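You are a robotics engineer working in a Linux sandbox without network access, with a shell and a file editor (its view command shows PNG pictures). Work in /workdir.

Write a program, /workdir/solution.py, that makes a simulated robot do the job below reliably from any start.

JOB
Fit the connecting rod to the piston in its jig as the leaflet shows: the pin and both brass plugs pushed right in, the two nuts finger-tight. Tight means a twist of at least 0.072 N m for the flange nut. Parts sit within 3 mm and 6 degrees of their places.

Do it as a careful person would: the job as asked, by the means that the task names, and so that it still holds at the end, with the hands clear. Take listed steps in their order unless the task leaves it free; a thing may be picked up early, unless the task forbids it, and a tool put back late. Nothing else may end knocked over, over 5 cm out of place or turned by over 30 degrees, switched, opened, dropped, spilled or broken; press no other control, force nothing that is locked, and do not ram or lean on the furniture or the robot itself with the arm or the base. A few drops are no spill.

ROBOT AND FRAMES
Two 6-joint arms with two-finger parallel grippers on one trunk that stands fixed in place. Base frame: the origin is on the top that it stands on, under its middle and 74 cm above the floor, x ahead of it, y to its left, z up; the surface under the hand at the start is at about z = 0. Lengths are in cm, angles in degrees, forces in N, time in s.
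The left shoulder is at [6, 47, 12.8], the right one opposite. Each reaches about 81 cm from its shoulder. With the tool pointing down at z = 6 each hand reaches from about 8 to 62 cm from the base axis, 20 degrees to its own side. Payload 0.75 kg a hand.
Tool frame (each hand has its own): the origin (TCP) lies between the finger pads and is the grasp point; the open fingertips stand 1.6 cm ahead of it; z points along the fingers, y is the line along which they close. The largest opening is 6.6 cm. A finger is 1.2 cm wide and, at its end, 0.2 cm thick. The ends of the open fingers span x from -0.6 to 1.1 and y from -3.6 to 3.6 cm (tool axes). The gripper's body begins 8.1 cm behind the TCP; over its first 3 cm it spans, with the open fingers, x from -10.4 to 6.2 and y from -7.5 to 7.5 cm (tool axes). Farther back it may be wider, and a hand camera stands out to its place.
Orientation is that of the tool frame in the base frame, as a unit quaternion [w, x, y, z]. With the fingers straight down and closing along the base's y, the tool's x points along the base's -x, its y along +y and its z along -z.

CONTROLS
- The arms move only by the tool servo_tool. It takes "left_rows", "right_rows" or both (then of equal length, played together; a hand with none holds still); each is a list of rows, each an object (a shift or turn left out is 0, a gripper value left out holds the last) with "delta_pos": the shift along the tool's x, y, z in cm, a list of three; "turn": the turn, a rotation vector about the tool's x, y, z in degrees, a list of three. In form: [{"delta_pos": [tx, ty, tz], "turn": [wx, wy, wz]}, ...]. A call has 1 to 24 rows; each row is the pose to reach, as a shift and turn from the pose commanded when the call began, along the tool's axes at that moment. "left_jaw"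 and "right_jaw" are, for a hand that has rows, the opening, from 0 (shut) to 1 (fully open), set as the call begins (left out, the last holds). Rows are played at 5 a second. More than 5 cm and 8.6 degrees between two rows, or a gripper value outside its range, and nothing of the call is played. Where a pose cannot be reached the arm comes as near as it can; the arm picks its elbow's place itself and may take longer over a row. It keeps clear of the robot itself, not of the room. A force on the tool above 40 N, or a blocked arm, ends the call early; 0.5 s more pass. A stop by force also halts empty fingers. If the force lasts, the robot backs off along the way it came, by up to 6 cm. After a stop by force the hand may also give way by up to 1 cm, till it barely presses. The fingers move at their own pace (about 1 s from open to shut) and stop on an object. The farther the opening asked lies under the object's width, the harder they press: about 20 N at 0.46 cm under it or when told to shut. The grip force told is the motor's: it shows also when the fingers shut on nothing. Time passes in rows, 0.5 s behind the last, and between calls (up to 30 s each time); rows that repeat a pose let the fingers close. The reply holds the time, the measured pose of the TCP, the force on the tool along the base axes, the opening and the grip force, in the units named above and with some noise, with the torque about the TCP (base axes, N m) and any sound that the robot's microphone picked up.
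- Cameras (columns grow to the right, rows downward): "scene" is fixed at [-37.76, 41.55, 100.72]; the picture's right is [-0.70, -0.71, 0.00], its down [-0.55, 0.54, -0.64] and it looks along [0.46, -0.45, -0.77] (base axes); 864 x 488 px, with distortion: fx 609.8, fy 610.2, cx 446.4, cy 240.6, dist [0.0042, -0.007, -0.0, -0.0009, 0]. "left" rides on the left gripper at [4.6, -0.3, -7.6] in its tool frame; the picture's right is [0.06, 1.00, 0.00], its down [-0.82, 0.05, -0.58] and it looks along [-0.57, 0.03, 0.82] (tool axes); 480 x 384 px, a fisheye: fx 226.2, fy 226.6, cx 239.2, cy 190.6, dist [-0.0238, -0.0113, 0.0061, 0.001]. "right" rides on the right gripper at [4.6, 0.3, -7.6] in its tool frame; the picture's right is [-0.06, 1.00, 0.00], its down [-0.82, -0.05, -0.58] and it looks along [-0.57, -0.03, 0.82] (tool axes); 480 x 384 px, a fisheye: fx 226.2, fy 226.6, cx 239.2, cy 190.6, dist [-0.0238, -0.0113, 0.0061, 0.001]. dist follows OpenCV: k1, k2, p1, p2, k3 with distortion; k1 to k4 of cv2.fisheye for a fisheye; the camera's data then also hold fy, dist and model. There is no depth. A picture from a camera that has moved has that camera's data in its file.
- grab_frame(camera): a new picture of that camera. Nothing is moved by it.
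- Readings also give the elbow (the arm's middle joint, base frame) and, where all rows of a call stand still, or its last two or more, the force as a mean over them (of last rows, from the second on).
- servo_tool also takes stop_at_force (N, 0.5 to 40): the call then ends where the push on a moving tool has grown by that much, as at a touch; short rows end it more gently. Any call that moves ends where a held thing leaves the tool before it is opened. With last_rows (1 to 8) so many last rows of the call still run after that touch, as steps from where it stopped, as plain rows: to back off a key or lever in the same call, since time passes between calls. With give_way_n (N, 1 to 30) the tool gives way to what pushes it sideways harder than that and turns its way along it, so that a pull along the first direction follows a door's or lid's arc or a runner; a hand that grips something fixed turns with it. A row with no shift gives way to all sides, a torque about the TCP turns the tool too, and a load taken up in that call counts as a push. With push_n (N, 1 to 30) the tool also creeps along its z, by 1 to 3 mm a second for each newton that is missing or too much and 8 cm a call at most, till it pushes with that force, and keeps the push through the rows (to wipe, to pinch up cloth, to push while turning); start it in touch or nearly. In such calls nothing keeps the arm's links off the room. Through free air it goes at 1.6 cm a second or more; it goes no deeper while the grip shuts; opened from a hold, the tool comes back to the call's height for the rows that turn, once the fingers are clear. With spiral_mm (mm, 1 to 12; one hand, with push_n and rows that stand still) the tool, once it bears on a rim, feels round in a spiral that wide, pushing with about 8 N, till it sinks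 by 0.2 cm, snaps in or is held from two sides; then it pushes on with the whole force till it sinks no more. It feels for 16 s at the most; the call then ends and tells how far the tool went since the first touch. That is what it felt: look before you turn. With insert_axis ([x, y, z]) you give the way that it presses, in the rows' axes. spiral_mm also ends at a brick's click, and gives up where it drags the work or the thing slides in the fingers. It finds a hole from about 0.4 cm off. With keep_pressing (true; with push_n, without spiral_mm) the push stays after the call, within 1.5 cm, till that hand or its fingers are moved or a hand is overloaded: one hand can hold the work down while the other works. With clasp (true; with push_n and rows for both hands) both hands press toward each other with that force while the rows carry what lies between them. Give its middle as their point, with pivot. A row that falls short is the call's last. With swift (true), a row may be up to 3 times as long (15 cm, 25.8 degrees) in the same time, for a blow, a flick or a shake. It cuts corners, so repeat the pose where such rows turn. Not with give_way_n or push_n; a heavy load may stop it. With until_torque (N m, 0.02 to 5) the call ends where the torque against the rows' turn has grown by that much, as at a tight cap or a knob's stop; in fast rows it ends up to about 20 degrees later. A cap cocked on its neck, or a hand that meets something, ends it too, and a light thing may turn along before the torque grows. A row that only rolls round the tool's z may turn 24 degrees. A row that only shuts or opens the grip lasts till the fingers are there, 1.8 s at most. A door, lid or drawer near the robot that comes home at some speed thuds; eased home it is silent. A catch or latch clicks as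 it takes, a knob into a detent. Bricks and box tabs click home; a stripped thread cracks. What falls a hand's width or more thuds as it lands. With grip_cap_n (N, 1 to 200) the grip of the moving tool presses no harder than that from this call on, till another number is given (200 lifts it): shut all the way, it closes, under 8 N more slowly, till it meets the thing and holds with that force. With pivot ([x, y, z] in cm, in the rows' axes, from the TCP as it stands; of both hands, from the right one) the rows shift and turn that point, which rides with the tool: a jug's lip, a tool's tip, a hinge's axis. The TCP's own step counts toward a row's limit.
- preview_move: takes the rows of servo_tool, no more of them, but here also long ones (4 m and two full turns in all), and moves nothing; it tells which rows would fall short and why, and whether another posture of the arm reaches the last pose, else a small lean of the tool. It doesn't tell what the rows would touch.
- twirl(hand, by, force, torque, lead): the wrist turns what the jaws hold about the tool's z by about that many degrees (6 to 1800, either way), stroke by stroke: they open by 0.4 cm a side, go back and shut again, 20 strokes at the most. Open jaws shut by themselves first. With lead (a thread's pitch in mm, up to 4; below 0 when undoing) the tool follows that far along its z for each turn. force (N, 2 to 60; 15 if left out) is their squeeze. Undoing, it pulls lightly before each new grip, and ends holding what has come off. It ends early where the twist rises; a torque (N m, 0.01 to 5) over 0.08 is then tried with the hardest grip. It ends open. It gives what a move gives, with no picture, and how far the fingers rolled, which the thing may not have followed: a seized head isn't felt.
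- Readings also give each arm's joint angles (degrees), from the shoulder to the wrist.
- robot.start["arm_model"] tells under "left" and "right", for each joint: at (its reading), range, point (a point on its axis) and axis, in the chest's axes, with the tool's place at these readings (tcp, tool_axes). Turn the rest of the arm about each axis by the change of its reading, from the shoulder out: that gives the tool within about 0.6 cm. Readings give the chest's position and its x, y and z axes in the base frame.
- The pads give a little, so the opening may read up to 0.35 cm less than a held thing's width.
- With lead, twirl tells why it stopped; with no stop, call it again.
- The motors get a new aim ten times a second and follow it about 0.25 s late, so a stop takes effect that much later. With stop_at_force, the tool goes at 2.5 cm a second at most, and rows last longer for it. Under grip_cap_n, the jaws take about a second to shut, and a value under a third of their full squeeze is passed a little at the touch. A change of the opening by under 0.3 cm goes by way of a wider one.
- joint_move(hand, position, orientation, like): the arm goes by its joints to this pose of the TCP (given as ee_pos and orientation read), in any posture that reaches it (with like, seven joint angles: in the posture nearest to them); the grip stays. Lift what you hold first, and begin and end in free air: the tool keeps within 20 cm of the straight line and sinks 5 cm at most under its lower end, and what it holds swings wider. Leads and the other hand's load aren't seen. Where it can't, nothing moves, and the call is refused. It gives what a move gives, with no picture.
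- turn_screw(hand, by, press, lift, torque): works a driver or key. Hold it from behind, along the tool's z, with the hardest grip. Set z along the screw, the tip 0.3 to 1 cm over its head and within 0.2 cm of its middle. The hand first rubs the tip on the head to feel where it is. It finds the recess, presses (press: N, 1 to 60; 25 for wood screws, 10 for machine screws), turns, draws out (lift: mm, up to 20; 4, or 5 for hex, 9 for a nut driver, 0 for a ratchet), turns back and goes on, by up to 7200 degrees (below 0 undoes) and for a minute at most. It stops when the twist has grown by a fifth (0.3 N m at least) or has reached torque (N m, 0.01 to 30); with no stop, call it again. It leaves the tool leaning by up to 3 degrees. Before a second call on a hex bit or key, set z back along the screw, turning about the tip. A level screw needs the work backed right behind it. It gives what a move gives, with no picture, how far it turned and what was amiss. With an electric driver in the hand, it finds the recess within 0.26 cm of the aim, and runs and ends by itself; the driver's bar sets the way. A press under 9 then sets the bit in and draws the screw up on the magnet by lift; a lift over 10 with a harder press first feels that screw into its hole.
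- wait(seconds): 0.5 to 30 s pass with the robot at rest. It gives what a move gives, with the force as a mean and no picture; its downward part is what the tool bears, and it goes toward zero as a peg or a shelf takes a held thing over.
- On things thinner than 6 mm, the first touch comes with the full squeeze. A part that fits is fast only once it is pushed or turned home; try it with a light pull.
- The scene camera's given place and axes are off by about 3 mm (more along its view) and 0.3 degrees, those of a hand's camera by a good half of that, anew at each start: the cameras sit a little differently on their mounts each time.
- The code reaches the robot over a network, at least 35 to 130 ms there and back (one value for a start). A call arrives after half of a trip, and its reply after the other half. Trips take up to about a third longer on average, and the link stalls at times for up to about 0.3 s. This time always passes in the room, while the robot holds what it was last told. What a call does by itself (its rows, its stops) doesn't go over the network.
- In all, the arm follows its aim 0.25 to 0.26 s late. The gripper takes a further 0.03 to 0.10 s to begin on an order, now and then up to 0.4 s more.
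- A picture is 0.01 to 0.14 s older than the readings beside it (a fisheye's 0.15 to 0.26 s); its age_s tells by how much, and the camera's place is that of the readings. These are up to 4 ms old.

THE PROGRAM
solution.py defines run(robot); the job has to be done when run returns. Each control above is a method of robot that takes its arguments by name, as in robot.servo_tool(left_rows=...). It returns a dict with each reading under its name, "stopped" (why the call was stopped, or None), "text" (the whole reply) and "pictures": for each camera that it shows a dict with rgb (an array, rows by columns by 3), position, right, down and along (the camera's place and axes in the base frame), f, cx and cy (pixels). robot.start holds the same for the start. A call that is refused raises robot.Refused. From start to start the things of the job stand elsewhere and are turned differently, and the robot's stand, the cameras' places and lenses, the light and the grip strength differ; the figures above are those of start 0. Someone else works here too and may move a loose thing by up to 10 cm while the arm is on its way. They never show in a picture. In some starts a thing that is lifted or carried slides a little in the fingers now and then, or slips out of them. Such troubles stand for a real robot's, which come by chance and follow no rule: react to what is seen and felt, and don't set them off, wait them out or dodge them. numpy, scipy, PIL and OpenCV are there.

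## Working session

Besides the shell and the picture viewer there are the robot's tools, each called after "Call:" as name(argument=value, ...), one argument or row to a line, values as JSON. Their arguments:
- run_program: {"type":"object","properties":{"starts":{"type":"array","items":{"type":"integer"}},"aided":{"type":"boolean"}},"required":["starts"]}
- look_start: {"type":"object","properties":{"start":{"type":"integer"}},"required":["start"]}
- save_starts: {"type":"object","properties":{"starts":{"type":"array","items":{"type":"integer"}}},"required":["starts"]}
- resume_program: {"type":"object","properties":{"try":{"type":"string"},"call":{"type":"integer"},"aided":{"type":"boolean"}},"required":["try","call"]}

Start 0 reads:
time_s: 0.0
left_ee_pos: [30.04, 47.1, 32.39]
left_orientation: [-0.008, 0.0, 1.0, 0.0]
left_force: [-0.5, 0.2, -0.2]
left_torque: [-0.01, 0.05, 0.0]
left_gripper_width: 6.58
left_grip_force: 0.1
left_joint angles: [-0.2, -19.1, 0.0, 91.1, 0.0, 108.9, -0.3]
left_elbow: [1.47, 47.02, 43.15]
right_ee_pos: [27.88, -36.14, 35.3]
right_orientation: [-0.007, 0.0, 1.0, -0.004]
right_force: [-0.1, -0.2, 0.4]
right_torque: [0.01, 0.04, -0.02]
right_gripper_width: 6.6
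right_grip_force: 0.0
right_joint angles: [26.5, -16.4, 0.0, 82.8, 0.0, 114.5, 26.4]
right_elbow: [3.82, -48.36, 43.53]
chest position: [-0.01, -0.0, 12.79]
chest axes: [[1.0, 0.0004, 0.0], [-0.0004, 1.0, 0.0], [0.0, 0.0, 1.0]]
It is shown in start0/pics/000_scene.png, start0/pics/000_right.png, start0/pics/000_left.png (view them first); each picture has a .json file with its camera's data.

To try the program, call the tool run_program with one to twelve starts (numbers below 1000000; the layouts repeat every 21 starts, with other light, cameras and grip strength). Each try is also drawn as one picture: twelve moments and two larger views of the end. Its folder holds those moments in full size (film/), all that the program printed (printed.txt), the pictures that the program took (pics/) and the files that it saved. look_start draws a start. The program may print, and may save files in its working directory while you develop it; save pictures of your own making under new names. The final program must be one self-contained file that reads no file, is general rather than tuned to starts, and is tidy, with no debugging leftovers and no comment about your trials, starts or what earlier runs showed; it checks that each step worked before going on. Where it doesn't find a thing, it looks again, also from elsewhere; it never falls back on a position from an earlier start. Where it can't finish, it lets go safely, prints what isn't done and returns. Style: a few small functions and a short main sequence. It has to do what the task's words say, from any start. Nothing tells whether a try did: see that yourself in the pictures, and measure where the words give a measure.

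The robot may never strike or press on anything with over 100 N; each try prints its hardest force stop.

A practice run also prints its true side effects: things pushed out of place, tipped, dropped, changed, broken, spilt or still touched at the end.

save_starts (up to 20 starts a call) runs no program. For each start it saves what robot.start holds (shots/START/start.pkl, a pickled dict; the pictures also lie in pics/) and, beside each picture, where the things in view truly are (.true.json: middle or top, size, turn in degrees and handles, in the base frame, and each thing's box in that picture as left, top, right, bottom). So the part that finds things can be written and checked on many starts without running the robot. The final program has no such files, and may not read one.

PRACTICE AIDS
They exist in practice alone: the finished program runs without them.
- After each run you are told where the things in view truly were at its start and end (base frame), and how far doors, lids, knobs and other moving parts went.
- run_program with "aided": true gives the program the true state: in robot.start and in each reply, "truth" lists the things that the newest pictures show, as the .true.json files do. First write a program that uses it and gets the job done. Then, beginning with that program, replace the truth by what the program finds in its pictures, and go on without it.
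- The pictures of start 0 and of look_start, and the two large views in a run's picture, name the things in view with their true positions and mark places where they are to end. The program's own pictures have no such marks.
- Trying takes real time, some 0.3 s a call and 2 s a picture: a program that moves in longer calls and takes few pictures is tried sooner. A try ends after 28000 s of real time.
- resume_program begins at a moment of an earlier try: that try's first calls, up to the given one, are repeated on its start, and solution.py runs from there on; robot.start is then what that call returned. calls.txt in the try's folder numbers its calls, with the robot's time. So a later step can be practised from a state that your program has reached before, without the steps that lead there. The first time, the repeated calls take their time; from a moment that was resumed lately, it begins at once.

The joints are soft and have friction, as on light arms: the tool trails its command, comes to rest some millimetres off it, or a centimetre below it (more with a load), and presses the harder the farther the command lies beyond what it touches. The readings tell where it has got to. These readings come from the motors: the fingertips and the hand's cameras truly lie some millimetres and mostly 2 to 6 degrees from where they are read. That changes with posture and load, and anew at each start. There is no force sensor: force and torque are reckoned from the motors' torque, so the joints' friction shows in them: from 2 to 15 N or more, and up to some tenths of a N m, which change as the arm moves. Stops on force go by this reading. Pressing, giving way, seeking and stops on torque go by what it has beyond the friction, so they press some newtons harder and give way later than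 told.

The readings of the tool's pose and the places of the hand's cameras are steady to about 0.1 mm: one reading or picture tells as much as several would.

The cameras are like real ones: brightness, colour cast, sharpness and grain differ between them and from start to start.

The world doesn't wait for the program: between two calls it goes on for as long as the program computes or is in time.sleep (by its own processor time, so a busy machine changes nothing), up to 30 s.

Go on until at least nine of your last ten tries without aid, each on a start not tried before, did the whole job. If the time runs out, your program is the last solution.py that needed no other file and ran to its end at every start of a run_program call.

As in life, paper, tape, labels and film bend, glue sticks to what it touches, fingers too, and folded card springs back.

```bash
cd /workdir; ls -laR . | head -50; cat start0/pics/*.json; nproc; free -g; python3 -c "import cv2, scipy, numpy, PIL; print(cv2.__version__, scipy.__version__, numpy.__version__)"; pip list 2>/dev/null
```

```text
.:
total 16
drwxr-xr-x  4 agent agent 4096 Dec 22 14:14 .
drwxr-xr-x 22 root  root  4096 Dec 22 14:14 ..
drwxr-xr-x  2 agent agent 4096 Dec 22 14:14 pics
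drwxr-xr-x  3 agent agent 4096 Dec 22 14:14 start0

./pics:
total 8
drwxr-xr-x 2 agent agent 4096 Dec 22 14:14 .
drwxr-xr-x 4 agent agent 4096 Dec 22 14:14 ..

./start0:
total 12
drwxr-xr-x 3 agent agent 4096 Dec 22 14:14 .
drwxr-xr-x 4 agent agent 4096 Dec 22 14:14 ..
drwxr-xr-x 2 agent agent 4096 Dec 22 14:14 pics

./start0/pics:
total 984
drwxr-xr-x 2 agent agent   4096 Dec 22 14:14 .
drwxr-xr-x 3 agent agent   4096 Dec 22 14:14 ..
-rw-r--r-- 1 agent agent    271 Jan  1  1970 000_left.json
-rw-r--r-- 1 agent agent 226782 Jan  1  1970 000_left.png
-rw-r--r-- 1 agent agent    273 Jan  1  1970 000_right.json
-rw-r--r-- 1 agent agent 256324 Jan  1  1970 000_right.png
-rw-r--r-- 1 agent agent    274 Jan  1  1970 000_scene.json
-rw-r--r-- 1 agent agent 499533 Jan  1  1970 000_scene.png
{"position": [25.55, 46.84, 40.21], "right": [-0.0577, 0.9984, 0.0001], "down": [0.8255, 0.0476, 0.5625], "along": [0.5615, 0.0325, -0.8268], "f": 226.2, "cx": 239.2, "cy": 190.6, "fy": 226.6, "dist": [-0.0238, -0.0113, 0.0061, 0.001], "model": "fisheye", "age_s": 0.212}{"position": [23.23, -35.9, 42.98], "right": [0.0605, 0.9981, -0.0092], "down": [0.8244, -0.0448, 0.5643], "along": [0.5628, -0.0418, -0.8256], "f": 226.2, "cx": 239.2, "cy": 190.6, "fy": 226.6, "dist": [-0.0238, -0.0113, 0.0061, 0.001], "model": "fisheye", "age_s": 0.221}{"position": [-37.76, 41.55, 100.72], "right": [-0.6995, -0.7147, 0.0], "down": [-0.5508, 0.5391, -0.6372], "along": [0.4554, -0.4457, -0.7707], "f": 609.8, "cx": 446.4, "cy": 240.6, "fy": 610.2, "dist": [0.0042, -0.007, -0.0, -0.0009, 0], "model": "radial", "age_s": 0.072}2
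               total        used        free      shared  buff/cache   available
Mem:               3           0           3           0           0           3
Swap:              0           0           0
4.12.0 1.16.1 2.3.5
```

View /workdir/start0/pics/000_scene.png

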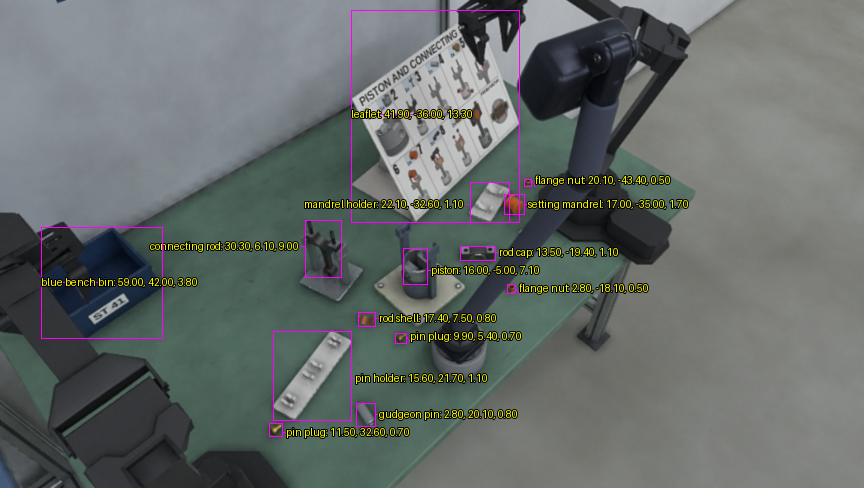

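View /workdir/start0/pics/000_right.png

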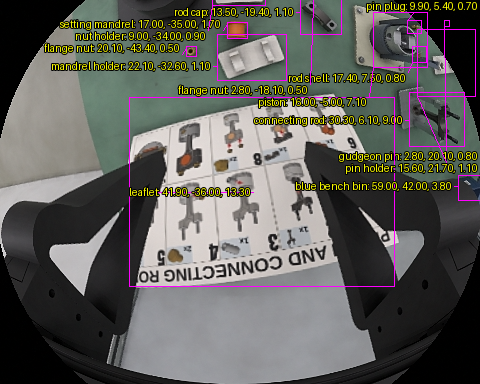

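View /workdir/start0/pics/000_left.png

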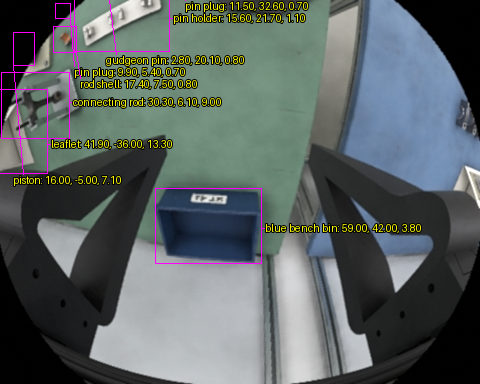

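Call:
save_starts(
  starts=[0,1,2,3,4,5,6,7,8,9,10,11,12,13,14,15,16,17,18,19],
)

```text
shots/0: start.pkl, pics/000_scene.true.json, pics/000_right.true.json, pics/000_left.true.json
shots/1: start.pkl, pics/000_scene.true.json, pics/000_right.true.json, pics/000_left.true.json
shots/2: start.pkl, pics/000_scene.true.json, pics/000_right.true.json, pics/000_left.true.json
shots/3: start.pkl, pics/000_scene.true.json, pics/000_right.true.json, pics/000_left.true.json
shots/4: start.pkl, pics/000_scene.true.json, pics/000_right.true.json, pics/000_left.true.json
shots/5: start.pkl, pics/000_scene.true.json, pics/000_right.true.json, pics/000_left.true.json
shots/6: start.pkl, pics/000_scene.true.json, pics/000_right.true.json, pics/000_left.true.json
shots/7: start.pkl, pics/000_scene.true.json, pics/000_right.true.json, pics/000_left.true.json
shots/8: start.pkl, pics/000_scene.true.json, pics/000_right.true.json, pics/000_left.true.json
shots/9: start.pkl, pics/000_scene.true.json, pics/000_right.true.json, pics/000_left.true.json
shots/10: start.pkl, pics/000_scene.true.json, pics/000_right.true.json, pics/000_left.true.json
shots/11: start.pkl, pics/000_scene.true.json, pics/000_right.true.json, pics/000_left.true.json
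shots/12: start.pkl, pics/000_scene.true.json, pics/000_right.true.json, pics/000_left.true.json
shots/13: start.pkl, pics/000_scene.true.json, pics/000_right.true.json, pics/000_left.true.json
shots/14: start.pkl, pics/000_scene.true.json, pics/000_right.true.json, pics/000_left.true.json
shots/15: start.pkl, pics/000_scene.true.json, pics/000_right.true.json, pics/000_left.true.json
shots/16: start.pkl, pics/000_scene.true.json, pics/000_right.true.json, pics/000_left.true.json
shots/17: start.pkl, pics/000_scene.true.json, pics/000_right.true.json, pics/000_left.true.json
shots/18: start.pkl, pics/000_scene.true.json, pics/000_right.true.json, pics/000_left.true.json
shots/19: start.pkl, pics/000_scene.true.json, pics/000_right.true.json, pics/000_left.true.json
```

Call:
look_start(
  start=1,
)

```text
time_s: 0.0
left_ee_pos: [25.95, 12.98, 30.53]
left_orientation: [-0.005, 0.002, 1.0, 0.009]
left_force: [0.1, 0.9, 0.2]
left_torque: [-0.01, 0.01, 0.02]
left_gripper_width: 6.61
left_grip_force: 0.0
left_joint angles: [59.6, 10.5, 0.0, 61.5, 0.0, 109.2, 59.3]
left_elbow: [11.85, 37.06, 41.26]
right_ee_pos: [33.01, -12.25, 26.71]
right_orientation: [-0.007, -0.004, 1.0, -0.009]
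right_force: [0.1, 0.2, 0.3]
right_torque: [0.0, 0.02, 0.02]
right_gripper_width: 6.59
right_grip_force: 0.0
right_joint angles: [52.1, 19.0, 0.0, 56.6, 0.1, 105.7, 51.7]
right_elbow: [15.25, -35.03, 39.1]
chest position: [0.01, -0.01, 12.79]
chest axes: [[1.0, 0.0, 0.0], [0.0, 1.0, 0.0], [0.0, 0.0, 1.0]]
pictures: runs/002_start1/pics/000_scene.png, runs/002_start1/pics/000_right.png, runs/002_start1/pics/000_left.png
```

```bash
cd /workdir; ls shots/0 shots/0/pics; cat shots/0/pics/000_scene.true.json; echo; python3 -c "
import pickle
d=pickle.load(open('shots/0/start.pkl','rb'))
for k,v in d.items():
    if k=='pictures':
        for c,p in v.items(): print(c,{a:(b if a!='rgb' else b.shape) for a,b in p.items()})
    else: print(k,repr(v))
"
```

```text
shots/0:
pics
start.pkl

shots/0/pics:
000_left.json
000_left.png
000_left.true.json
000_right.json
000_right.png
000_right.true.json
000_scene.json
000_scene.png
000_scene.true.json
{"time_s": 0.0, "things": [{"name": "connecting rod", "centre": [30.3, 6.1, 9.0], "size": [1.9, 7.0, 14.5], "yaw": -74.0, "tilt": 0, "foot_top_z": [1.8, 16.3], "box": [305, 220, 341, 277]}, {"name": "gudgeon pin", "centre": [2.8, 20.1, 0.8], "size": [4.0, 1.6, 1.6], "yaw": -11.0, "tilt": 0, "foot_top_z": [0.0, 1.6], "box": [356, 403, 375, 426]}, {"name": "pin plug", "centre": [9.9, 5.4, 0.7], "size": [2.0, 1.6, 1.6], "yaw": 93.0, "tilt": 20, "foot_top_z": [-0.5, 1.8], "box": [395, 333, 406, 343]}, {"name": "pin plug", "centre": [11.5, 32.6, 0.7], "size": [2.0, 1.6, 1.6], "yaw": 94.0, "tilt": 160, "foot_top_z": [-0.5, 1.8], "box": [269, 423, 282, 436]}, {"name": "rod shell", "centre": [17.4, 7.5, 0.8], "size": [1.9, 3.1, 1.5], "yaw": 124.0, "tilt": 0, "foot_top_z": [0.0, 1.5], "box": [358, 312, 375, 326]}, {"name": "setting mandrel", "centre":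 [17.0, -35.0, 1.7], "size": [2.8, 3.4, 3.4], "yaw": -5.0, "tilt": 11, "foot_top_z": [-0.3, 3.7], "box": [504, 194, 524, 214]}, {"name": "rod cap", "centre": [13.5, -19.4, 1.1], "size": [1.9, 7.0, 2.2], "yaw": -42.0, "tilt": 0, "foot_top_z": [0.0, 2.3], "box": [460, 246, 495, 260]}, {"name": "flange nut", "centre": [2.8, -18.1, 0.5], "size": [1.4, 1.7, 1.0], "yaw": 156.0, "tilt": 0, "foot_top_z": [0.0, 1.1], "box": [507, 284, 515, 293]}, {"name": "flange nut", "centre": [20.1, -43.4, 0.5], "size": [1.4, 1.7, 1.0], "yaw": -81.0, "tilt": 0, "foot_top_z": [0.0, 1.1], "box": [524, 179, 531, 186]}, {"name": "leaflet", "centre": [41.9, -36.0, 13.3], "size": [42.0, 19.3, 26.5], "yaw": -82.0, "tilt": 0, "foot_top_z": [0.0, 26.5], "box": [351, 10, 519, 222]}, {"name": "mandrel holder", "centre": [22.1, -32.6, 1.1], "size": [11.2, 5.2, 2.2], "yaw": -72.0, "tilt": 0, "foot_top_z": [0.0, 2.2], "box": [470, 182, 509, 222]}, {"name": "nut holder", "centre": [9.0, -34.0, 0.9], "size": [8.4, 4.4, 1.8], "yaw": -90.0, "tilt": 0, "foot_top_z": [0.0, 1.8]}, {"name": "blue bench bin", "centre": [59.0, 42.0, 3.8], "size": [20.0, 14.0, 7.5], "yaw": -87.0, "tilt": 0, "foot_top_z": [0.0, 7.5], "box": [41, 227, 162, 338]}, {"name": "pin holder", "centre": [15.6, 21.7, 1.1], "size": [17.6, 4.8, 2.2], "yaw": -73.0, "tilt": 0, "foot_top_z": [0.0, 2.2], "box": [273, 331, 351, 420]}, {"name": "piston", "centre": [16.0, -5.0, 7.1], "size": [5.8, 5.8, 4.6], "yaw": -90.0, "tilt": 0, "foot_top_z": [4.8, 9.4], "box": [403, 248, 427, 284]}]}
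stopped None
text 'time_s: 0.0\nleft_ee_pos: [30.04, 47.1, 32.39]\nleft_orientation: [-0.008, 0.0, 1.0, 0.0]\nleft_force: [-0.5, 0.2, -0.2]\nleft_torque: [-0.01, 0.05, 0.0]\nleft_gripper_width: 6.58\nleft_grip_force: 0.1\nleft_joint angles: [-0.2, -19.1, 0.0, 91.1, 0.0, 108.9, -0.3]\nleft_elbow: [1.47, 47.02, 43.15]\nright_ee_pos: [27.88, -36.14, 35.3]\nright_orientation: [-0.007, 0.0, 1.0, -0.004]\nright_force: [-0.1, -0.2, 0.4]\nright_torque: [0.01, 0.04, -0.02]\nright_gripper_width: 6.6\nright_grip_force: 0.0\nright_joint angles: [26.5, -16.4, 0.0, 82.8, 0.0, 114.5, 26.4]\nright_elbow: [3.82, -48.36, 43.53]\nchest position: [-0.01, -0.0, 12.79]\nchest axes: [[1.0, 0.0004, 0.0], [-0.0004, 1.0, 0.0], [0.0, 0.0, 1.0]]'
time_s 0.0
left_ee_pos [30.04, 47.1, 32.39]
left_orientation [-0.008, 0.0, 1.0, 0.0]
left_force [-0.5, 0.2, -0.2]
left_torque [-0.01, 0.05, 0.0]
left_gripper_width 6.58
left_grip_force 0.1
left_joint angles [-0.2, -19.1, 0.0, 91.1, 0.0, 108.9, -0.3]
left_elbow [1.47, 47.02, 43.15]
right_ee_pos [27.88, -36.14, 35.3]
right_orientation [-0.007, 0.0, 1.0, -0.004]
right_force [-0.1, -0.2, 0.4]
right_torque [0.01, 0.04, -0.02]
right_gripper_width 6.6
right_grip_force 0.0
right_joint angles [26.5, -16.4, 0.0, 82.8, 0.0, 114.5, 26.4]
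right_elbow [3.82, -48.36, 43.53]
chest position [-0.01, -0.0, 12.79]
chest axes [[1.0, 0.0004, 0.0], [-0.0004, 1.0, 0.0], [0.0, 0.0, 1.0]]
scene {'position': array([-37.76,  41.55, 100.72]), 'right': array([-0.6995, -0.7147,  0.    ]), 'down': array([-0.5508,  0.5391, -0.6372]), 'along': array([ 0.4554, -0.4457, -0.7707]), 'f': 609.8, 'cx': 446.4, 'cy': 240.6, 'fy': 610.2, 'dist': array([ 0.0042, -0.007 , -0.    , -0.0009,  0.    ]), 'model': 'radial', 'age_s': 0.072, 'rgb': (488, 864, 3)}
right {'position': array([ 23.23, -35.9 ,  42.98]), 'right': array([ 0.0605,  0.9981, -0.0092]), 'down': array([ 0.8244, -0.0448,  0.5643]), 'along': array([ 0.5628, -0.0418, -0.8256]), 'f': 226.2, 'cx': 239.2, 'cy': 190.6, 'fy': 226.6, 'dist': array([-0.0238, -0.0113,  0.0061,  0.001 ]), 'model': 'fisheye', 'age_s': 0.221, 'rgb': (384, 480, 3)}
left {'position': array([25.55, 46.84, 40.21]), 'right': array([-5.770e-02,  9.984e-01,  1.000e-04]), 'down': array([0.8255, 0.0476, 0.5625]), 'along': array([ 0.5615,  0.0325, -0.8268]), 'f': 226.2, 'cx': 239.2, 'cy': 190.6, 'fy': 226.6, 'dist': array([-0.0238, -0.0113,  0.0061,  0.001 ]), 'model': 'fisheye', 'age_s': 0.212, 'rgb': (384, 480, 3)}
arm_model {'left': {'at': [-0.22, -19.05, 0.0, 91.06, 0.05, 108.92, -0.32], 'range': [[-175.0, 175.0], [-104.0, 70.0], [0.0, 0.0], [2.0, 178.0], [-175.0, 175.0], [-105.0, 126.0], [-175.0, 175.0]], 'point': [[6.0, 47.0, -4.8], [6.0, 47.0, 0.0], [6.0, 47.0, 0.0], [1.84, 46.98, 30.3], [20.86, 47.06, 36.48], [30.37, 47.09, 39.57], [30.2, 47.08, 29.1]], 'axis': [[0.0, 0.0, -1.0], [-0.0038, 1.0, 0.0], [0.0, 0.0, 0.0], [-0.0038, 1.0, 0.0], [-0.9511, -0.0036, -0.3089], [-0.0036, 1.0, -0.0008], [0.0162, 0.0008, 0.9999]], 'slides': [False, False, False, False, False, False, False], 'tcp': [30.05, 47.08, 19.6],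 'tool_axes': [[-0.9999, 0.0012, 0.0154], [0.0012, 1.0, -0.0009], [-0.0154, -0.0008, -0.9999]]}, 'right': {'at': [26.49, -16.36, 0.0, 82.77, -0.05, 114.54, 26.41], 'range': [[-175.0, 175.0], [-104.0, 70.0], [0.0, 0.0], [2.0, 178.0], [-175.0, 175.0], [-105.0, 126.0], [-175.0, 175.0]], 'point': [[6.0, -47.0, -4.8], [6.0, -47.0, 0.0], [6.0, -47.0, 0.0], [3.55, -48.22, 30.47], [19.96, -40.04, 38.47], [28.16, -35.95, 42.47], [28.01, -36.04, 32.0]], 'axis': [[0.0, 0.0, 1.0], [-0.4461, 0.895, 0.0], [0.0, 0.0, 0.0], [-0.4461, 0.895, 0.0], [0.8202, 0.4088, 0.4002], [-0.4458, 0.8951, -0.0007], [-0.0146, -0.0081, -0.9999]], 'slides': [False, False, False, False, False, False, False], 'tcp': [27.88, -36.12, 22.5], 'tool_axes': [[-0.9999, -0.0002, 0.0138], [-0.0003, 1.0, -0.0081], [-0.0138, -0.0081, -0.9999]]}}
```

View /workdir/runs/002_start1/pics/000_scene.png

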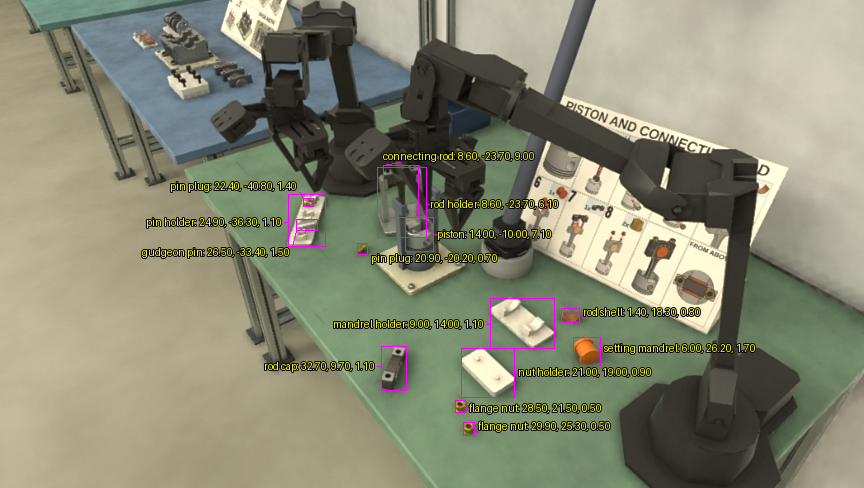

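```bash
cd /workdir; mkdir -p tmp; python3 -c "
import pickle, numpy as np, cv2, json
for g in range(0,20,4):
    ims=[]
    for s in range(g,g+4):
        d=pickle.load(open(f'shots/{s}/start.pkl','rb'))
        im=d['pictures']['scene']['rgb'][:,:,::-1].copy()
        cv2.putText(im,str(s),(10,30),0,1,(0,0,255),2)
        ims.append(im)
        print(s,d['pictures']['scene']['position'],d['pictures']['scene']['f'],im.shape,d['left_ee_pos'],d['right_ee_pos'])
    cv2.imwrite(f'tmp/sheet{g}.png',np.vstack([np.hstack(ims[:2]),np.hstack(ims[2:])]))
"
```

```text
0 [-37.76  41.55 100.72] 609.8 (488, 864, 3) [30.04, 47.1, 32.39] [27.88, -36.14, 35.3]
1 [63.63 64.33 74.35] 588.7 (488, 864, 3) [25.95, 12.98, 30.53] [33.01, -12.25, 26.71]
2 [80.92 54.92 70.96] 641.5 (488, 864, 3) [30.04, 47.14, 32.43] [28.41, -30.7, 33.29]
3 [-63.89 -54.53  35.87] 663.0 (488, 864, 3) [32.14, 14.76, 26.81] [32.37, -13.96, 26.78]
4 [-45.78 -75.38  45.34] 663.0 (488, 864, 3) [28.39, 5.12, 26.66] [31.14, -16.72, 26.85]
5 [-22.04 -34.54  94.19] 622.5 (488, 864, 3) [33.0, 12.59, 26.71] [30.12, -18.59, 26.83]
6 [-20.15 -70.09 130.3 ] 663.0 (488, 864, 3) [29.94, 47.11, 32.4] [28.92, -36.35, 37.52]
7 [-46.28  23.72  92.19] 663.0 (488, 864, 3) [32.78, 13.33, 26.73] [31.68, -15.49, 26.81]
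8 [51.47 87.63 38.01] 612.9 (488, 864, 3) [33.73, 38.1, 31.25] [30.05, -46.93, 32.44]
9 [-51.78  49.77  76.56] 663.0 (488, 864, 3) [35.56, 28.68, 26.88] [28.64, -3.17, 26.63]
10 [-15.75  17.58 107.48] 557.8 (488, 864, 3) [31.73, 15.6, 26.77] [31.82, -15.37, 26.74]
11 [64.77 75.99 46.35] 593.5 (488, 864, 3) [32.78, 13.32, 26.78] [32.42, -13.98, 26.74]
12 [-29.44 -43.25  84.24] 663.0 (488, 864, 3) [28.74, 2.82, 26.68] [30.65, -28.53, 29.53]
13 [-20.99   7.   114.42] 638.9 (488, 864, 3) [30.0, 46.93, 32.37] [30.59, -36.73, 34.34]
14 [-39.93  41.91  96.65] 558.3 (488, 864, 3) [29.97, 46.9, 30.75] [29.76, -29.46, 31.11]
15 [56.12 82.87 48.87] 650.3 (488, 864, 3) [28.89, 30.36, 35.52] [30.01, -46.96, 32.4]
16 [71.31 78.66 47.54] 663.0 (488, 864, 3) [30.04, 47.03, 31.66] [27.48, -39.38, 32.2]
17 [-14.73  62.86  87.8 ] 493.4 (488, 864, 3) [29.99, 47.03, 32.41] [30.8, -28.46, 33.75]
18 [80.05 52.41 74.72] 646.8 (488, 864, 3) [30.0, 47.08, 32.4] [27.46, -35.04, 34.98]
19 [-42.54 -38.25  77.43] 542.0 (488, 864, 3) [39.58, 46.92, 26.21] [33.48, -25.05, 26.86]
```

View /workdir/tmp/sheet0.png

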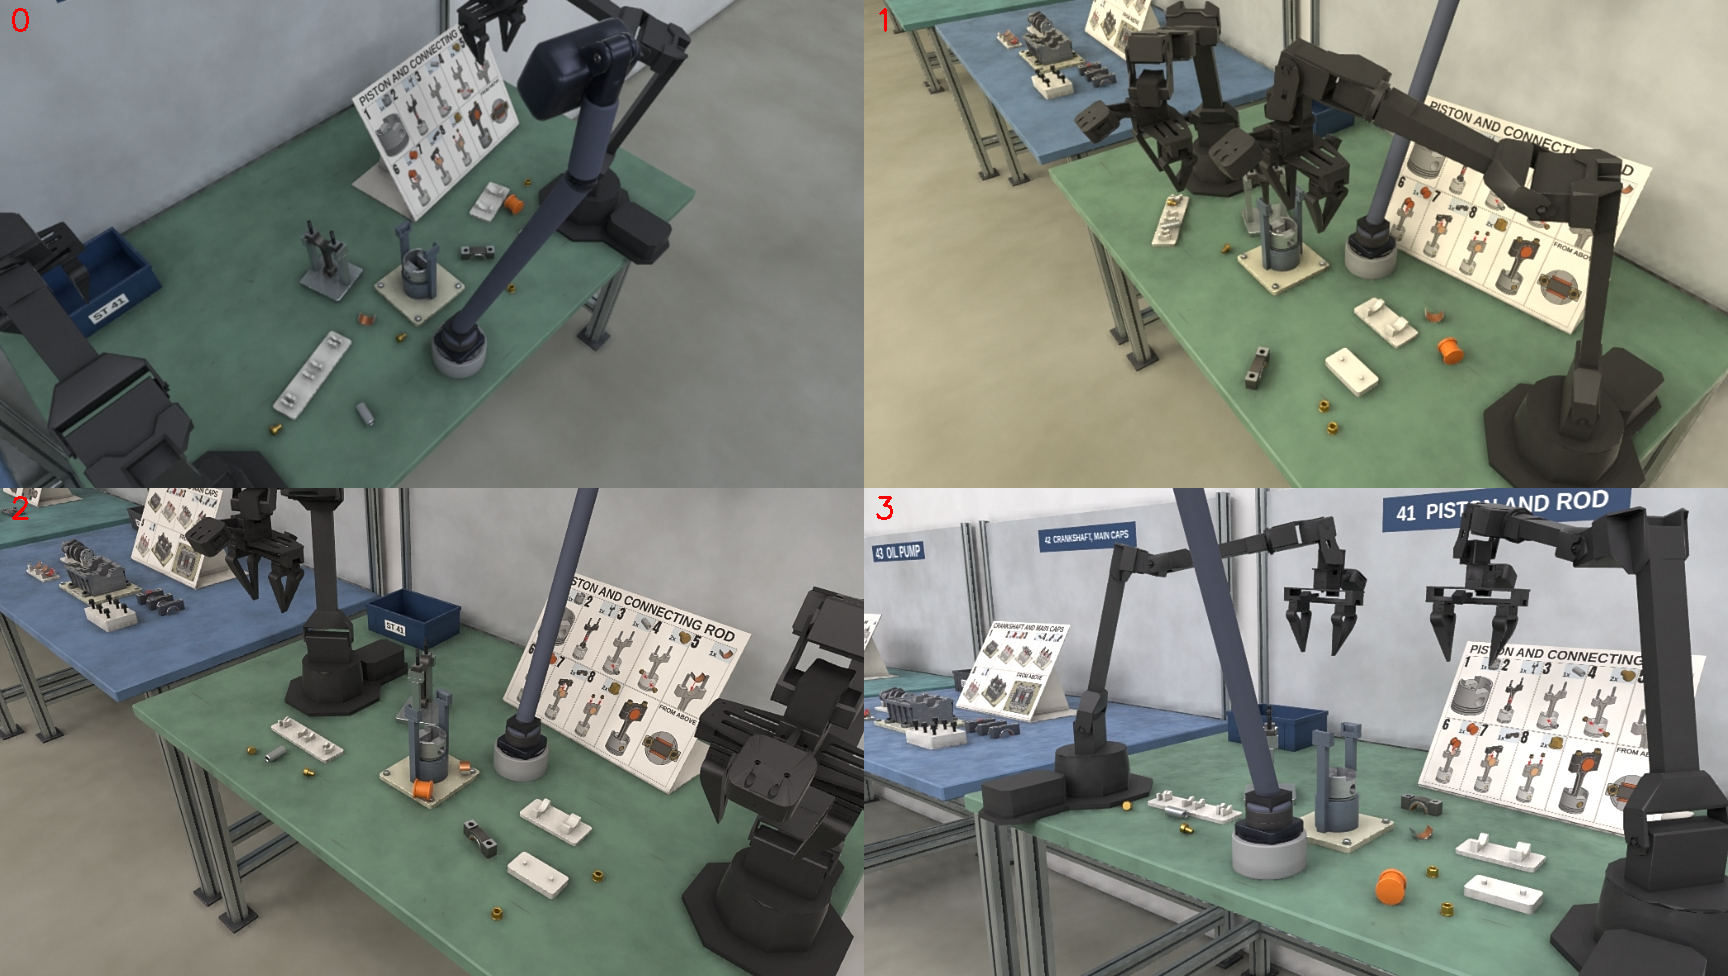

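View /workdir/tmp/sheet4.png

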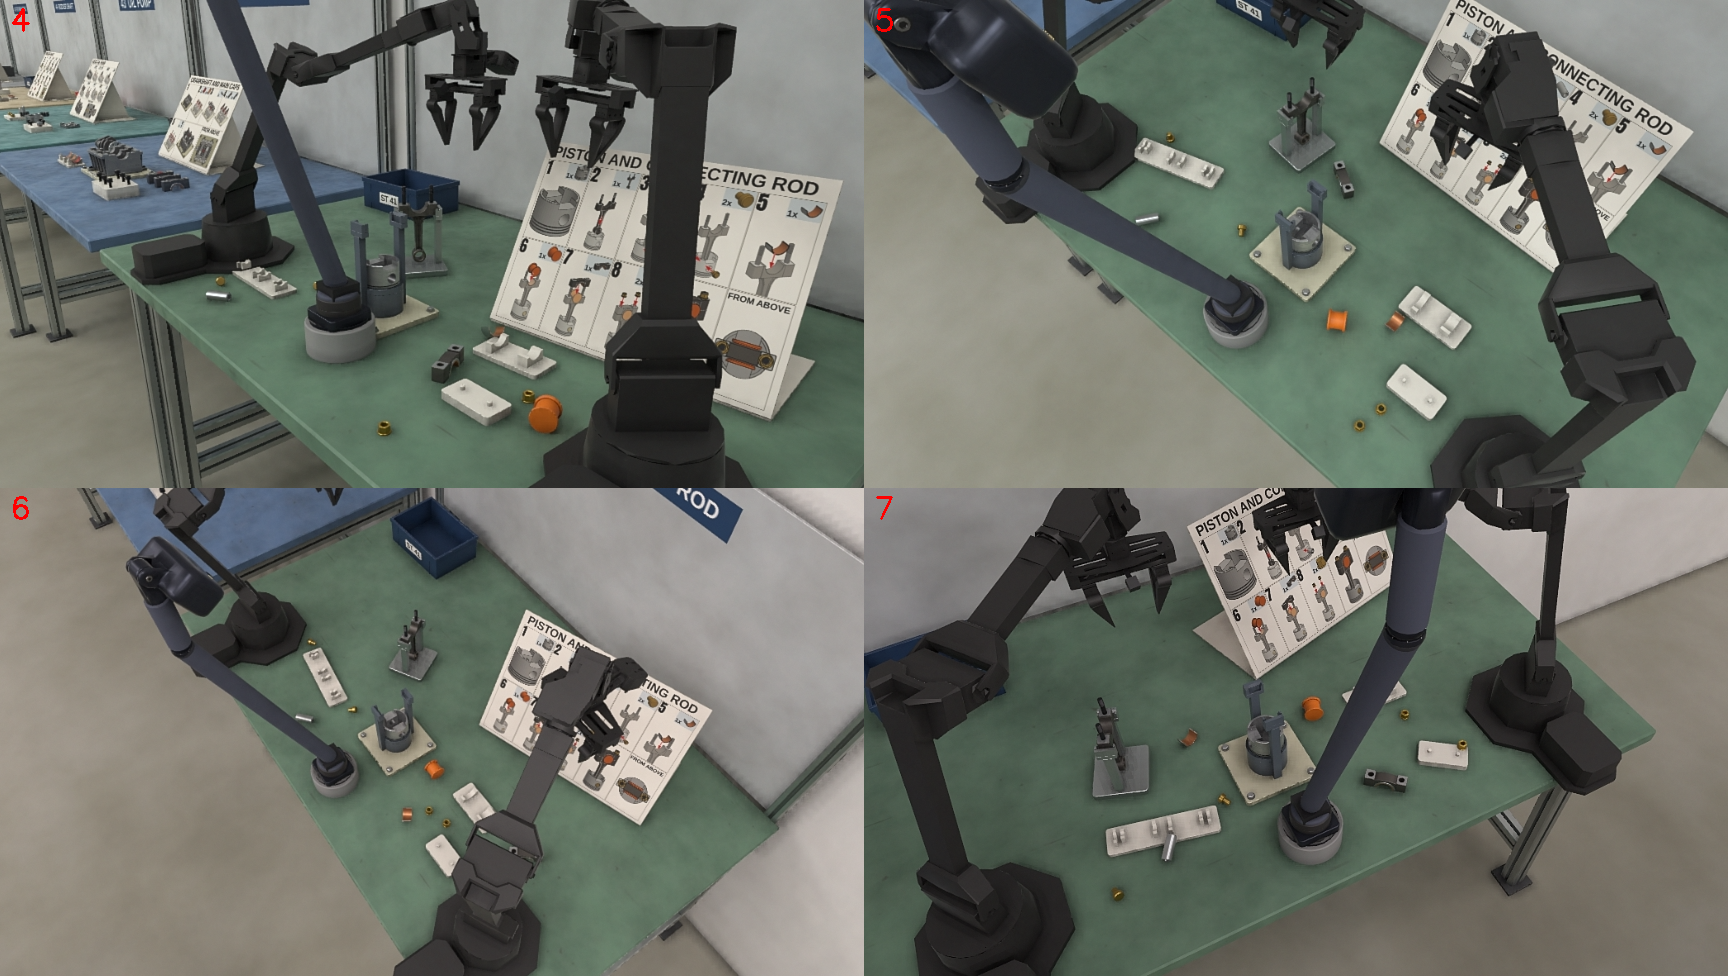

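```bash
cd /workdir; python3 -c "
import json,glob
T={}
for s in range(20):
    th={}
    for c in ['scene','left','right']:
        for t in json.load(open(f'shots/{s}/pics/000_{c}.true.json'))['things']:
            th[(t['name'],tuple(t['centre']))]=t
    for (n,c),t in th.items():
        T.setdefault(n,[]).append((s,t['centre'],t['yaw'],t['tilt'],t['size']))
for n,l in T.items():
    print(n,l[0][4], set(tuple(x[4]) for x in l))
    if 'bin' in n: continue
    print('   ','; '.join(f'{s}:{c[0]},{c[1]},{c[2]} y{y:.0f} t{t}' for s,c,y,t,_ in l))
"
```

```text
connecting rod [1.9, 7.0, 14.5] {(1.9, 7.0, 14.5)}
    0:30.3,6.1,9.0 y-74 t0; 1:8.6,-23.7,9.0 y69 t0; 2:-0.7,-26.0,9.0 y115 t0; 3:22.9,19.1,9.0 y-51 t0; 4:28.3,17.1,9.0 y-120 t0; 5:33.5,15.4,9.0 y-98 t0; 6:31.9,16.9,9.0 y-61 t0; 7:25.0,22.8,9.0 y-109 t0; 8:4.7,-16.0,9.0 y104 t0; 9:34.3,15.5,9.0 y-84 t0; 10:33.3,11.1,9.0 y-82 t0; 11:4.4,-18.3,9.0 y79 t0; 12:33.8,17.9,9.0 y-59 t0; 13:21.8,18.3,9.0 y-88 t0; 14:32.5,9.9,9.0 y-92 t0; 15:0.8,-10.9,9.0 y96 t0; 16:1.8,-22.3,9.0 y125 t0; 17:18.0,17.0,9.0 y-90 t0; 18:2.5,-21.4,9.0 y67 t0; 19:29.8,20.0,9.0 y-59 t0
gudgeon pin [4.0, 1.6, 1.6] {(4.0, 1.6, 1.6)}
    0:2.8,20.1,0.8 y-11 t0; 1:26.5,-33.4,1.5 y164 t0; 2:29.4,-35.7,0.8 y-173 t0; 3:5.6,24.6,0.8 y-88 t23; 4:-6.2,28.2,0.8 y124 t0; 5:3.1,25.1,0.8 y-36 t0; 6:1.8,17.4,0.8 y129 t119; 7:7.5,20.6,1.2 y146 t13; 8:37.2,-24.8,1.2 y-161 t13; 9:-0.1,26.3,0.8 y57 t0; 10:1.4,26.6,0.8 y53 t0; 11:34.0,-24.8,1.2 y0 t14; 12:13.4,15.0,1.2 y-144 t13; 13:13.4,29.0,0.8 y-104 t0; 14:23.6,18.5,0.8 y-82 t6; 15:27.6,-23.2,0.8 y-168 t0; 16:25.5,-33.6,0.8 y62 t36; 17:2.8,28.3,0.8 y94 t0; 18:28.7,-37.4,0.8 y-138 t0; 19:7.9,19.1,0.8 y93 t23
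pin plug [2.0, 1.6, 1.6] {(2.0, 1.6, 1.6)}
    0:9.9,5.4,0.7 y93 t20; 0:11.5,32.6,0.7 y94 t160; 1:20.9,-20.2,0.7 y-173 t20; 1:22.4,-40.8,1.4 y-41 t17; 2:28.5,-26.4,0.7 y-56 t20; 2:31.7,-40.5,0.7 y78 t20; 3:1.5,17.6,0.7 y107 t20; 3:3.5,34.0,0.7 y-147 t20; 4:9.1,21.2,0.7 y-142 t20; 4:-3.1,34.7,0.7 y-112 t20; 5:12.2,10.9,0.7 y37 t20; 5:18.3,35.6,1.0 y-11 t90; 6:12.1,13.1,0.7 y-42 t20; 6:14.3,36.5,0.7 y131 t20; 7:11.9,9.5,0.7 y33 t20; 7:4.1,29.9,0.7 y-168 t20; 8:24.8,-18.9,0.7 y73 t20; 8:27.1,-43.4,0.7 y-175 t17; 9:4.4,19.7,0.7 y-175 t20; 9:15.5,35.8,0.7 y19 t20; 10:4.9,18.0,0.7 y-3 t20; 10:3.1,35.1,0.7 y-54 t20; 11:23.0,-24.4,0.7 y-140 t20; 11:20.9,-38.1,0.7 y-24 t20; 12:22.1,10.5,1.0 y-106 t90; 12:12.8,32.5,0.7 y114 t20; 13:7.7,13.3,0.7 y97 t20; 13:3.4,34.5,0.7 y129 t20; 14:9.8,11.0,0.7 y137 t20; 14:0.0,32.7,0.7 y-145 t27; 15:18.2,-16.2,0.7 y5 t20; 15:17.0,-33.0,0.7 y-176 t20; 16:32.4,-34.3,0.7 y-139 t20; 16:26.9,-52.7,0.7 y99 t20; 17:5.4,12.1,0.7 y-27 t20; 17:-2.8,33.4,0.7 y-11 t20; 18:20.2,-20.9,0.7 y-92 t20; 18:26.1,-46.6,0.7 y14 t20; 19:3.3,11.7,0.7 y79 t20; 19:4.2,35.4,0.7 y74 t20
rod shell [1.9, 3.1, 1.5] {(1.9, 3.1, 1.5)}
    0:17.4,7.5,0.8 y124 t0; 1:1.4,18.3,0.8 y-136 t0; 2:9.7,-5.3,1.8 y-46 t0; 3:21.3,-11.7,0.8 y52 t0; 4:18.4,-12.6,1.1 y-93 t28; 5:15.8,-19.7,0.8 y-90 t0; 6:7.5,-17.0,0.8 y-37 t0; 7:26.5,10.5,0.8 y25 t0; 8:8.8,25.0,0.8 y63 t0; 9:23.0,12.1,0.8 y-3 t0; 10:20.1,-7.4,0.8 y-90 t0; 11:13.7,8.4,0.8 y104 t0; 12:25.3,-21.4,1.1 y-41 t26; 13:2.7,-32.1,0.8 y68 t0; 14:15.8,-31.6,0.8 y-170 t0; 15:22.3,39.0,0.8 y96 t0; 16:11.0,-5.1,1.8 y125 t0; 17:29.2,-11.6,0.8 y-142 t0; 18:16.4,-20.1,0.8 y2 t0; 19:3.8,-13.7,0.8 y121 t0
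setting mandrel [2.8, 3.4, 3.4] {(2.8, 3.4, 3.4)}
    0:17.0,-35.0,1.7 y-5 t11; 1:6.0,26.2,1.7 y-113 t0; 2:19.9,-5.9,2.7 y120 t0; 3:0.6,-18.4,1.7 y-157 t0; 4:7.0,-32.6,1.7 y28 t0; 5:9.8,-12.7,1.7 y122 t0; 6:18.4,-11.6,1.7 y-89 t0; 7:22.1,-11.7,1.7 y-16 t0; 8:7.9,11.2,1.7 y66 t0; 9:27.4,-31.1,1.7 y60 t0; 10:14.8,-29.8,1.7 y-100 t0; 11:7.0,10.7,1.7 y118 t0; 12:14.1,-9.6,1.7 y163 t0; 13:15.9,-30.0,1.7 y21 t0; 14:31.0,1.2,1.7 y-177 t0; 15:29.5,18.7,1.7 y122 t0; 16:24.8,29.4,1.7 y-100 t0; 17:17.7,-38.3,1.7 y-170 t0; 18:11.8,24.4,1.7 y180 t0; 19:29.2,-13.1,1.7 y67 t0
rod cap [1.9, 7.0, 2.2] {(1.9, 7.0, 2.2)}
    0:13.5,-19.4,1.1 y-42 t0; 1:32.7,9.7,1.1 y-51 t0; 2:21.3,8.0,1.1 y-16 t0; 3:32.3,-6.1,1.1 y177 t0; 4:7.2,-15.3,1.1 y-65 t0; 5:32.1,4.1,1.1 y-34 t0; 6:22.6,-38.5,1.1 y-132 t0; 7:3.1,-15.6,1.1 y140 t0; 8:33.1,37.3,1.1 y148 t0; 9:33.4,3.4,1.1 y-176 t0; 10:29.7,-3.4,1.1 y-153 t0; 11:32.6,12.3,1.1 y-24 t0; 12:8.7,-17.0,1.1 y45 t0; 13:12.1,-16.6,1.1 y-42 t0; 14:11.7,-13.0,1.1 y146 t0; 15:0.7,12.0,1.1 y46 t0; 16:0.8,-9.7,1.1 y-34 t0; 17:1.2,-16.4,1.1 y-54 t0; 18:31.9,17.6,1.1 y-130 t0; 19:33.1,-27.3,1.1 y49 t0
flange nut [1.4, 1.7, 1.0] {(1.4, 1.7, 1.0)}
    0:2.8,-18.1,0.5 y156 t0; 0:20.1,-43.4,0.5 y-81 t0; 1:28.5,21.5,0.5 y-33 t0; 1:29.9,25.3,0.5 y-97 t0; 2:30.8,19.1,0.5 y-147 t0; 2:15.0,25.8,0.5 y99 t0; 3:9.9,-19.2,0.5 y-29 t0; 3:1.5,-25.2,0.5 y124 t0; 4:-7.7,-21.0,0.5 y96 t0; 4:9.8,-27.5,0.5 y-90 t0; 5:-0.5,-25.6,0.5 y-112 t0; 5:3.5,-26.5,0.5 y61 t0; 6:12.1,-18.6,0.5 y174 t0; 6:13.5,-23.1,0.5 y0 t0; 7:14.3,-26.4,0.5 y-1 t0; 7:3.2,-30.9,1.7 y64 t0; 8:34.0,21.6,0.5 y25 t0; 8:32.7,26.4,0.5 y1 t0; 9:5.6,-19.4,0.5 y-69 t0; 9:1.1,-27.4,0.5 y114 t0; 10:5.8,-15.1,0.5 y-134 t0; 10:14.9,-20.0,0.5 y87 t0; 11:25.5,4.8,0.5 y-15 t0; 11:36.1,26.2,0.5 y150 t0; 12:22.8,-12.0,0.5 y-174 t0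; 12:9.6,-29.6,1.7 y-12 t0; 13:-1.0,-27.1,0.5 y152 t0; 13:14.9,-25.6,0.5 y-89 t0; 14:-3.0,-13.0,0.5 y-120 t0; 14:14.9,-27.3,0.5 y144 t180; 15:20.3,15.3,0.5 y86 t0; 15:14.8,32.3,0.5 y-4 t0; 16:26.8,7.1,0.5 y94 t0; 16:28.4,18.9,0.5 y175 t0; 17:-0.6,-34.7,0.5 y-92 t0; 17:3.1,-31.3,0.5 y-108 t0; 18:21.6,10.4,0.5 y-45 t0; 18:23.1,7.0,0.5 y-96 t0; 19:1.1,-27.3,0.5 y-161 t0; 19:12.4,-23.9,1.7 y173 t0
leaflet [42.0, 19.3, 26.5] {(42.0, 19.3, 26.5)}
    0:41.9,-36.0,13.3 y-82 t0; 3:51.2,-21.1,13.3 y-98 t0; 4:34.4,-27.7,13.3 y-83 t0; 5:51.5,-17.0,13.3 y-94 t0; 6:49.5,-24.4,13.3 y-72 t0; 7:50.1,-23.1,13.3 y-72 t0; 9:45.2,-24.9,13.3 y-79 t0; 10:48.5,-18.6,13.3 y-95 t0; 12:49.6,-22.4,13.3 y-107 t0; 13:39.3,-20.7,13.3 y-87 t0; 14:40.8,-30.3,13.3 y-82 t0; 17:53.2,-15.3,13.3 y-105 t0; 19:54.7,-13.5,13.3 y-108 t0
mandrel holder [11.2, 5.2, 2.2] {(11.2, 5.2, 2.2)}
    0:22.1,-32.6,1.1 y-72 t0; 1:9.0,14.0,1.1 y90 t0; 3:21.0,-24.0,1.1 y-90 t0; 4:16.0,-19.1,1.1 y-85 t0; 5:21.0,-24.0,1.1 y-90 t0; 6:21.0,-24.0,1.1 y-90 t0; 7:21.0,-24.0,1.1 y-90 t0; 8:6.4,20.7,1.1 y120 t0; 9:21.0,-24.0,1.1 y-90 t0; 10:21.0,-19.0,1.1 y-90 t0; 11:14.0,19.0,1.1 y90 t0; 12:21.7,-23.9,1.1 y-91 t0; 13:21.0,-24.0,1.1 y-90 t0; 14:21.0,-24.0,1.1 y-90 t0; 15:9.0,24.0,1.1 y90 t0; 17:21.0,-24.0,1.1 y-90 t0; 19:21.0,-24.0,1.1 y-90 t0
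nut holder [8.4, 4.4, 1.8] {(8.4, 4.4, 1.8)}
    0:9.0,-34.0,0.9 y-90 t0; 1:21.0,19.0,0.9 y90 t0; 2:21.0,19.0,0.9 y90 t0; 3:9.0,-29.0,0.9 y-90 t0; 4:4.0,-24.0,0.9 y-90 t0; 5:9.0,-29.0,0.9 y-90 t0; 6:9.0,-29.0,0.9 y-90 t0; 7:3.5,-27.3,0.9 y-126 t0; 8:26.0,24.0,0.9 y90 t0; 9:9.0,-29.0,0.9 y-90 t0; 10:9.0,-24.0,0.9 y-90 t0; 11:26.0,24.0,0.9 y90 t0; 12:7.8,-28.3,0.9 y-110 t0; 13:9.0,-29.0,0.9 y-90 t0; 14:10.3,-23.3,0.9 y-111 t0; 15:21.0,29.0,0.9 y90 t0; 16:21.0,19.0,0.9 y90 t0; 17:9.0,-29.0,0.9 y-90 t0; 18:21.0,19.0,0.9 y90 t0; 19:11.6,-20.9,0.9 y-118 t0
blue bench bin [20.0, 14.0, 7.5] {(20.0, 14.0, 7.5)}
pin holder [17.6, 4.8, 2.2] {(17.6, 4.8, 2.2)}
    0:15.6,21.7,1.1 y-73 t0; 1:24.9,-36.3,1.1 y53 t0; 2:22.0,-36.0,1.1 y90 t0; 3:9.6,24.7,1.1 y-87 t0; 4:3.0,31.0,1.1 y-90 t0; 5:15.2,30.4,1.1 y-74 t0; 6:11.7,25.5,1.1 y-98 t0; 7:11.2,20.3,1.1 y-102 t0; 8:33.5,-28.7,1.1 y90 t0; 9:13.2,26.0,1.1 y-118 t0; 10:8.0,31.0,1.1 y-90 t0; 11:30.6,-28.2,1.1 y92 t0; 12:15.4,19.3,1.1 y-60 t0; 13:8.0,26.0,1.1 y-90 t0; 14:20.1,18.5,1.1 y-76 t0; 15:31.9,-21.2,1.1 y106 t0; 16:16.6,-27.8,1.1 y108 t0; 17:8.0,26.0,1.1 y-90 t0; 18:22.0,-36.0,1.1 y90 t0
piston [5.8, 5.8, 4.6] {(5.8, 5.8, 4.6)}
    0:16.0,-5.0,7.1 y-90 t0; 1:14.0,-10.0,7.1 y90 t0; 2:14.0,-10.0,7.1 y90 t0; 3:16.0,0.0,7.1 y-90 t0; 4:11.0,5.0,7.1 y-90 t0; 5:16.0,0.0,7.1 y-90 t0; 7:16.0,0.0,7.1 y-90 t0; 9:16.0,0.0,7.1 y-90 t0; 10:16.0,5.0,7.1 y-90 t0; 11:19.0,-5.0,7.1 y90 t0; 12:16.0,0.0,7.1 y-90 t0; 14:16.0,0.0,7.1 y-90 t0; 15:14.0,0.0,7.1 y90 t0; 16:14.0,-10.0,7.1 y90 t0; 17:16.0,0.0,7.1 y-90 t0; 18:14.0,-10.0,7.1 y90 t0; 19:16.0,0.0,7.1 y-90 t0
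rod holder [9.0, 9.6, 12.1] {(9.0, 9.6, 12.1)}
    1:8.6,-23.7,6.1 y69 t0; 2:-0.7,-26.0,6.1 y115 t0; 3:22.9,19.1,6.1 y-51 t0; 4:28.3,17.1,6.1 y-120 t0; 5:33.5,15.4,6.1 y-98 t0; 6:31.9,16.9,6.1 y-61 t0; 7:25.0,22.8,6.1 y-109 t0; 9:34.3,15.5,6.1 y-84 t0; 10:33.3,11.1,6.1 y-82 t0; 11:4.4,-18.3,6.1 y79 t0; 12:33.8,17.9,6.1 y-59 t0; 13:21.8,18.3,6.1 y-88 t0; 16:1.8,-22.3,6.1 y125 t0; 17:18.0,17.0,6.1 y-90 t0; 18:2.5,-21.4,6.1 y67 t0; 19:29.8,20.0,6.1 y-59 t0
```

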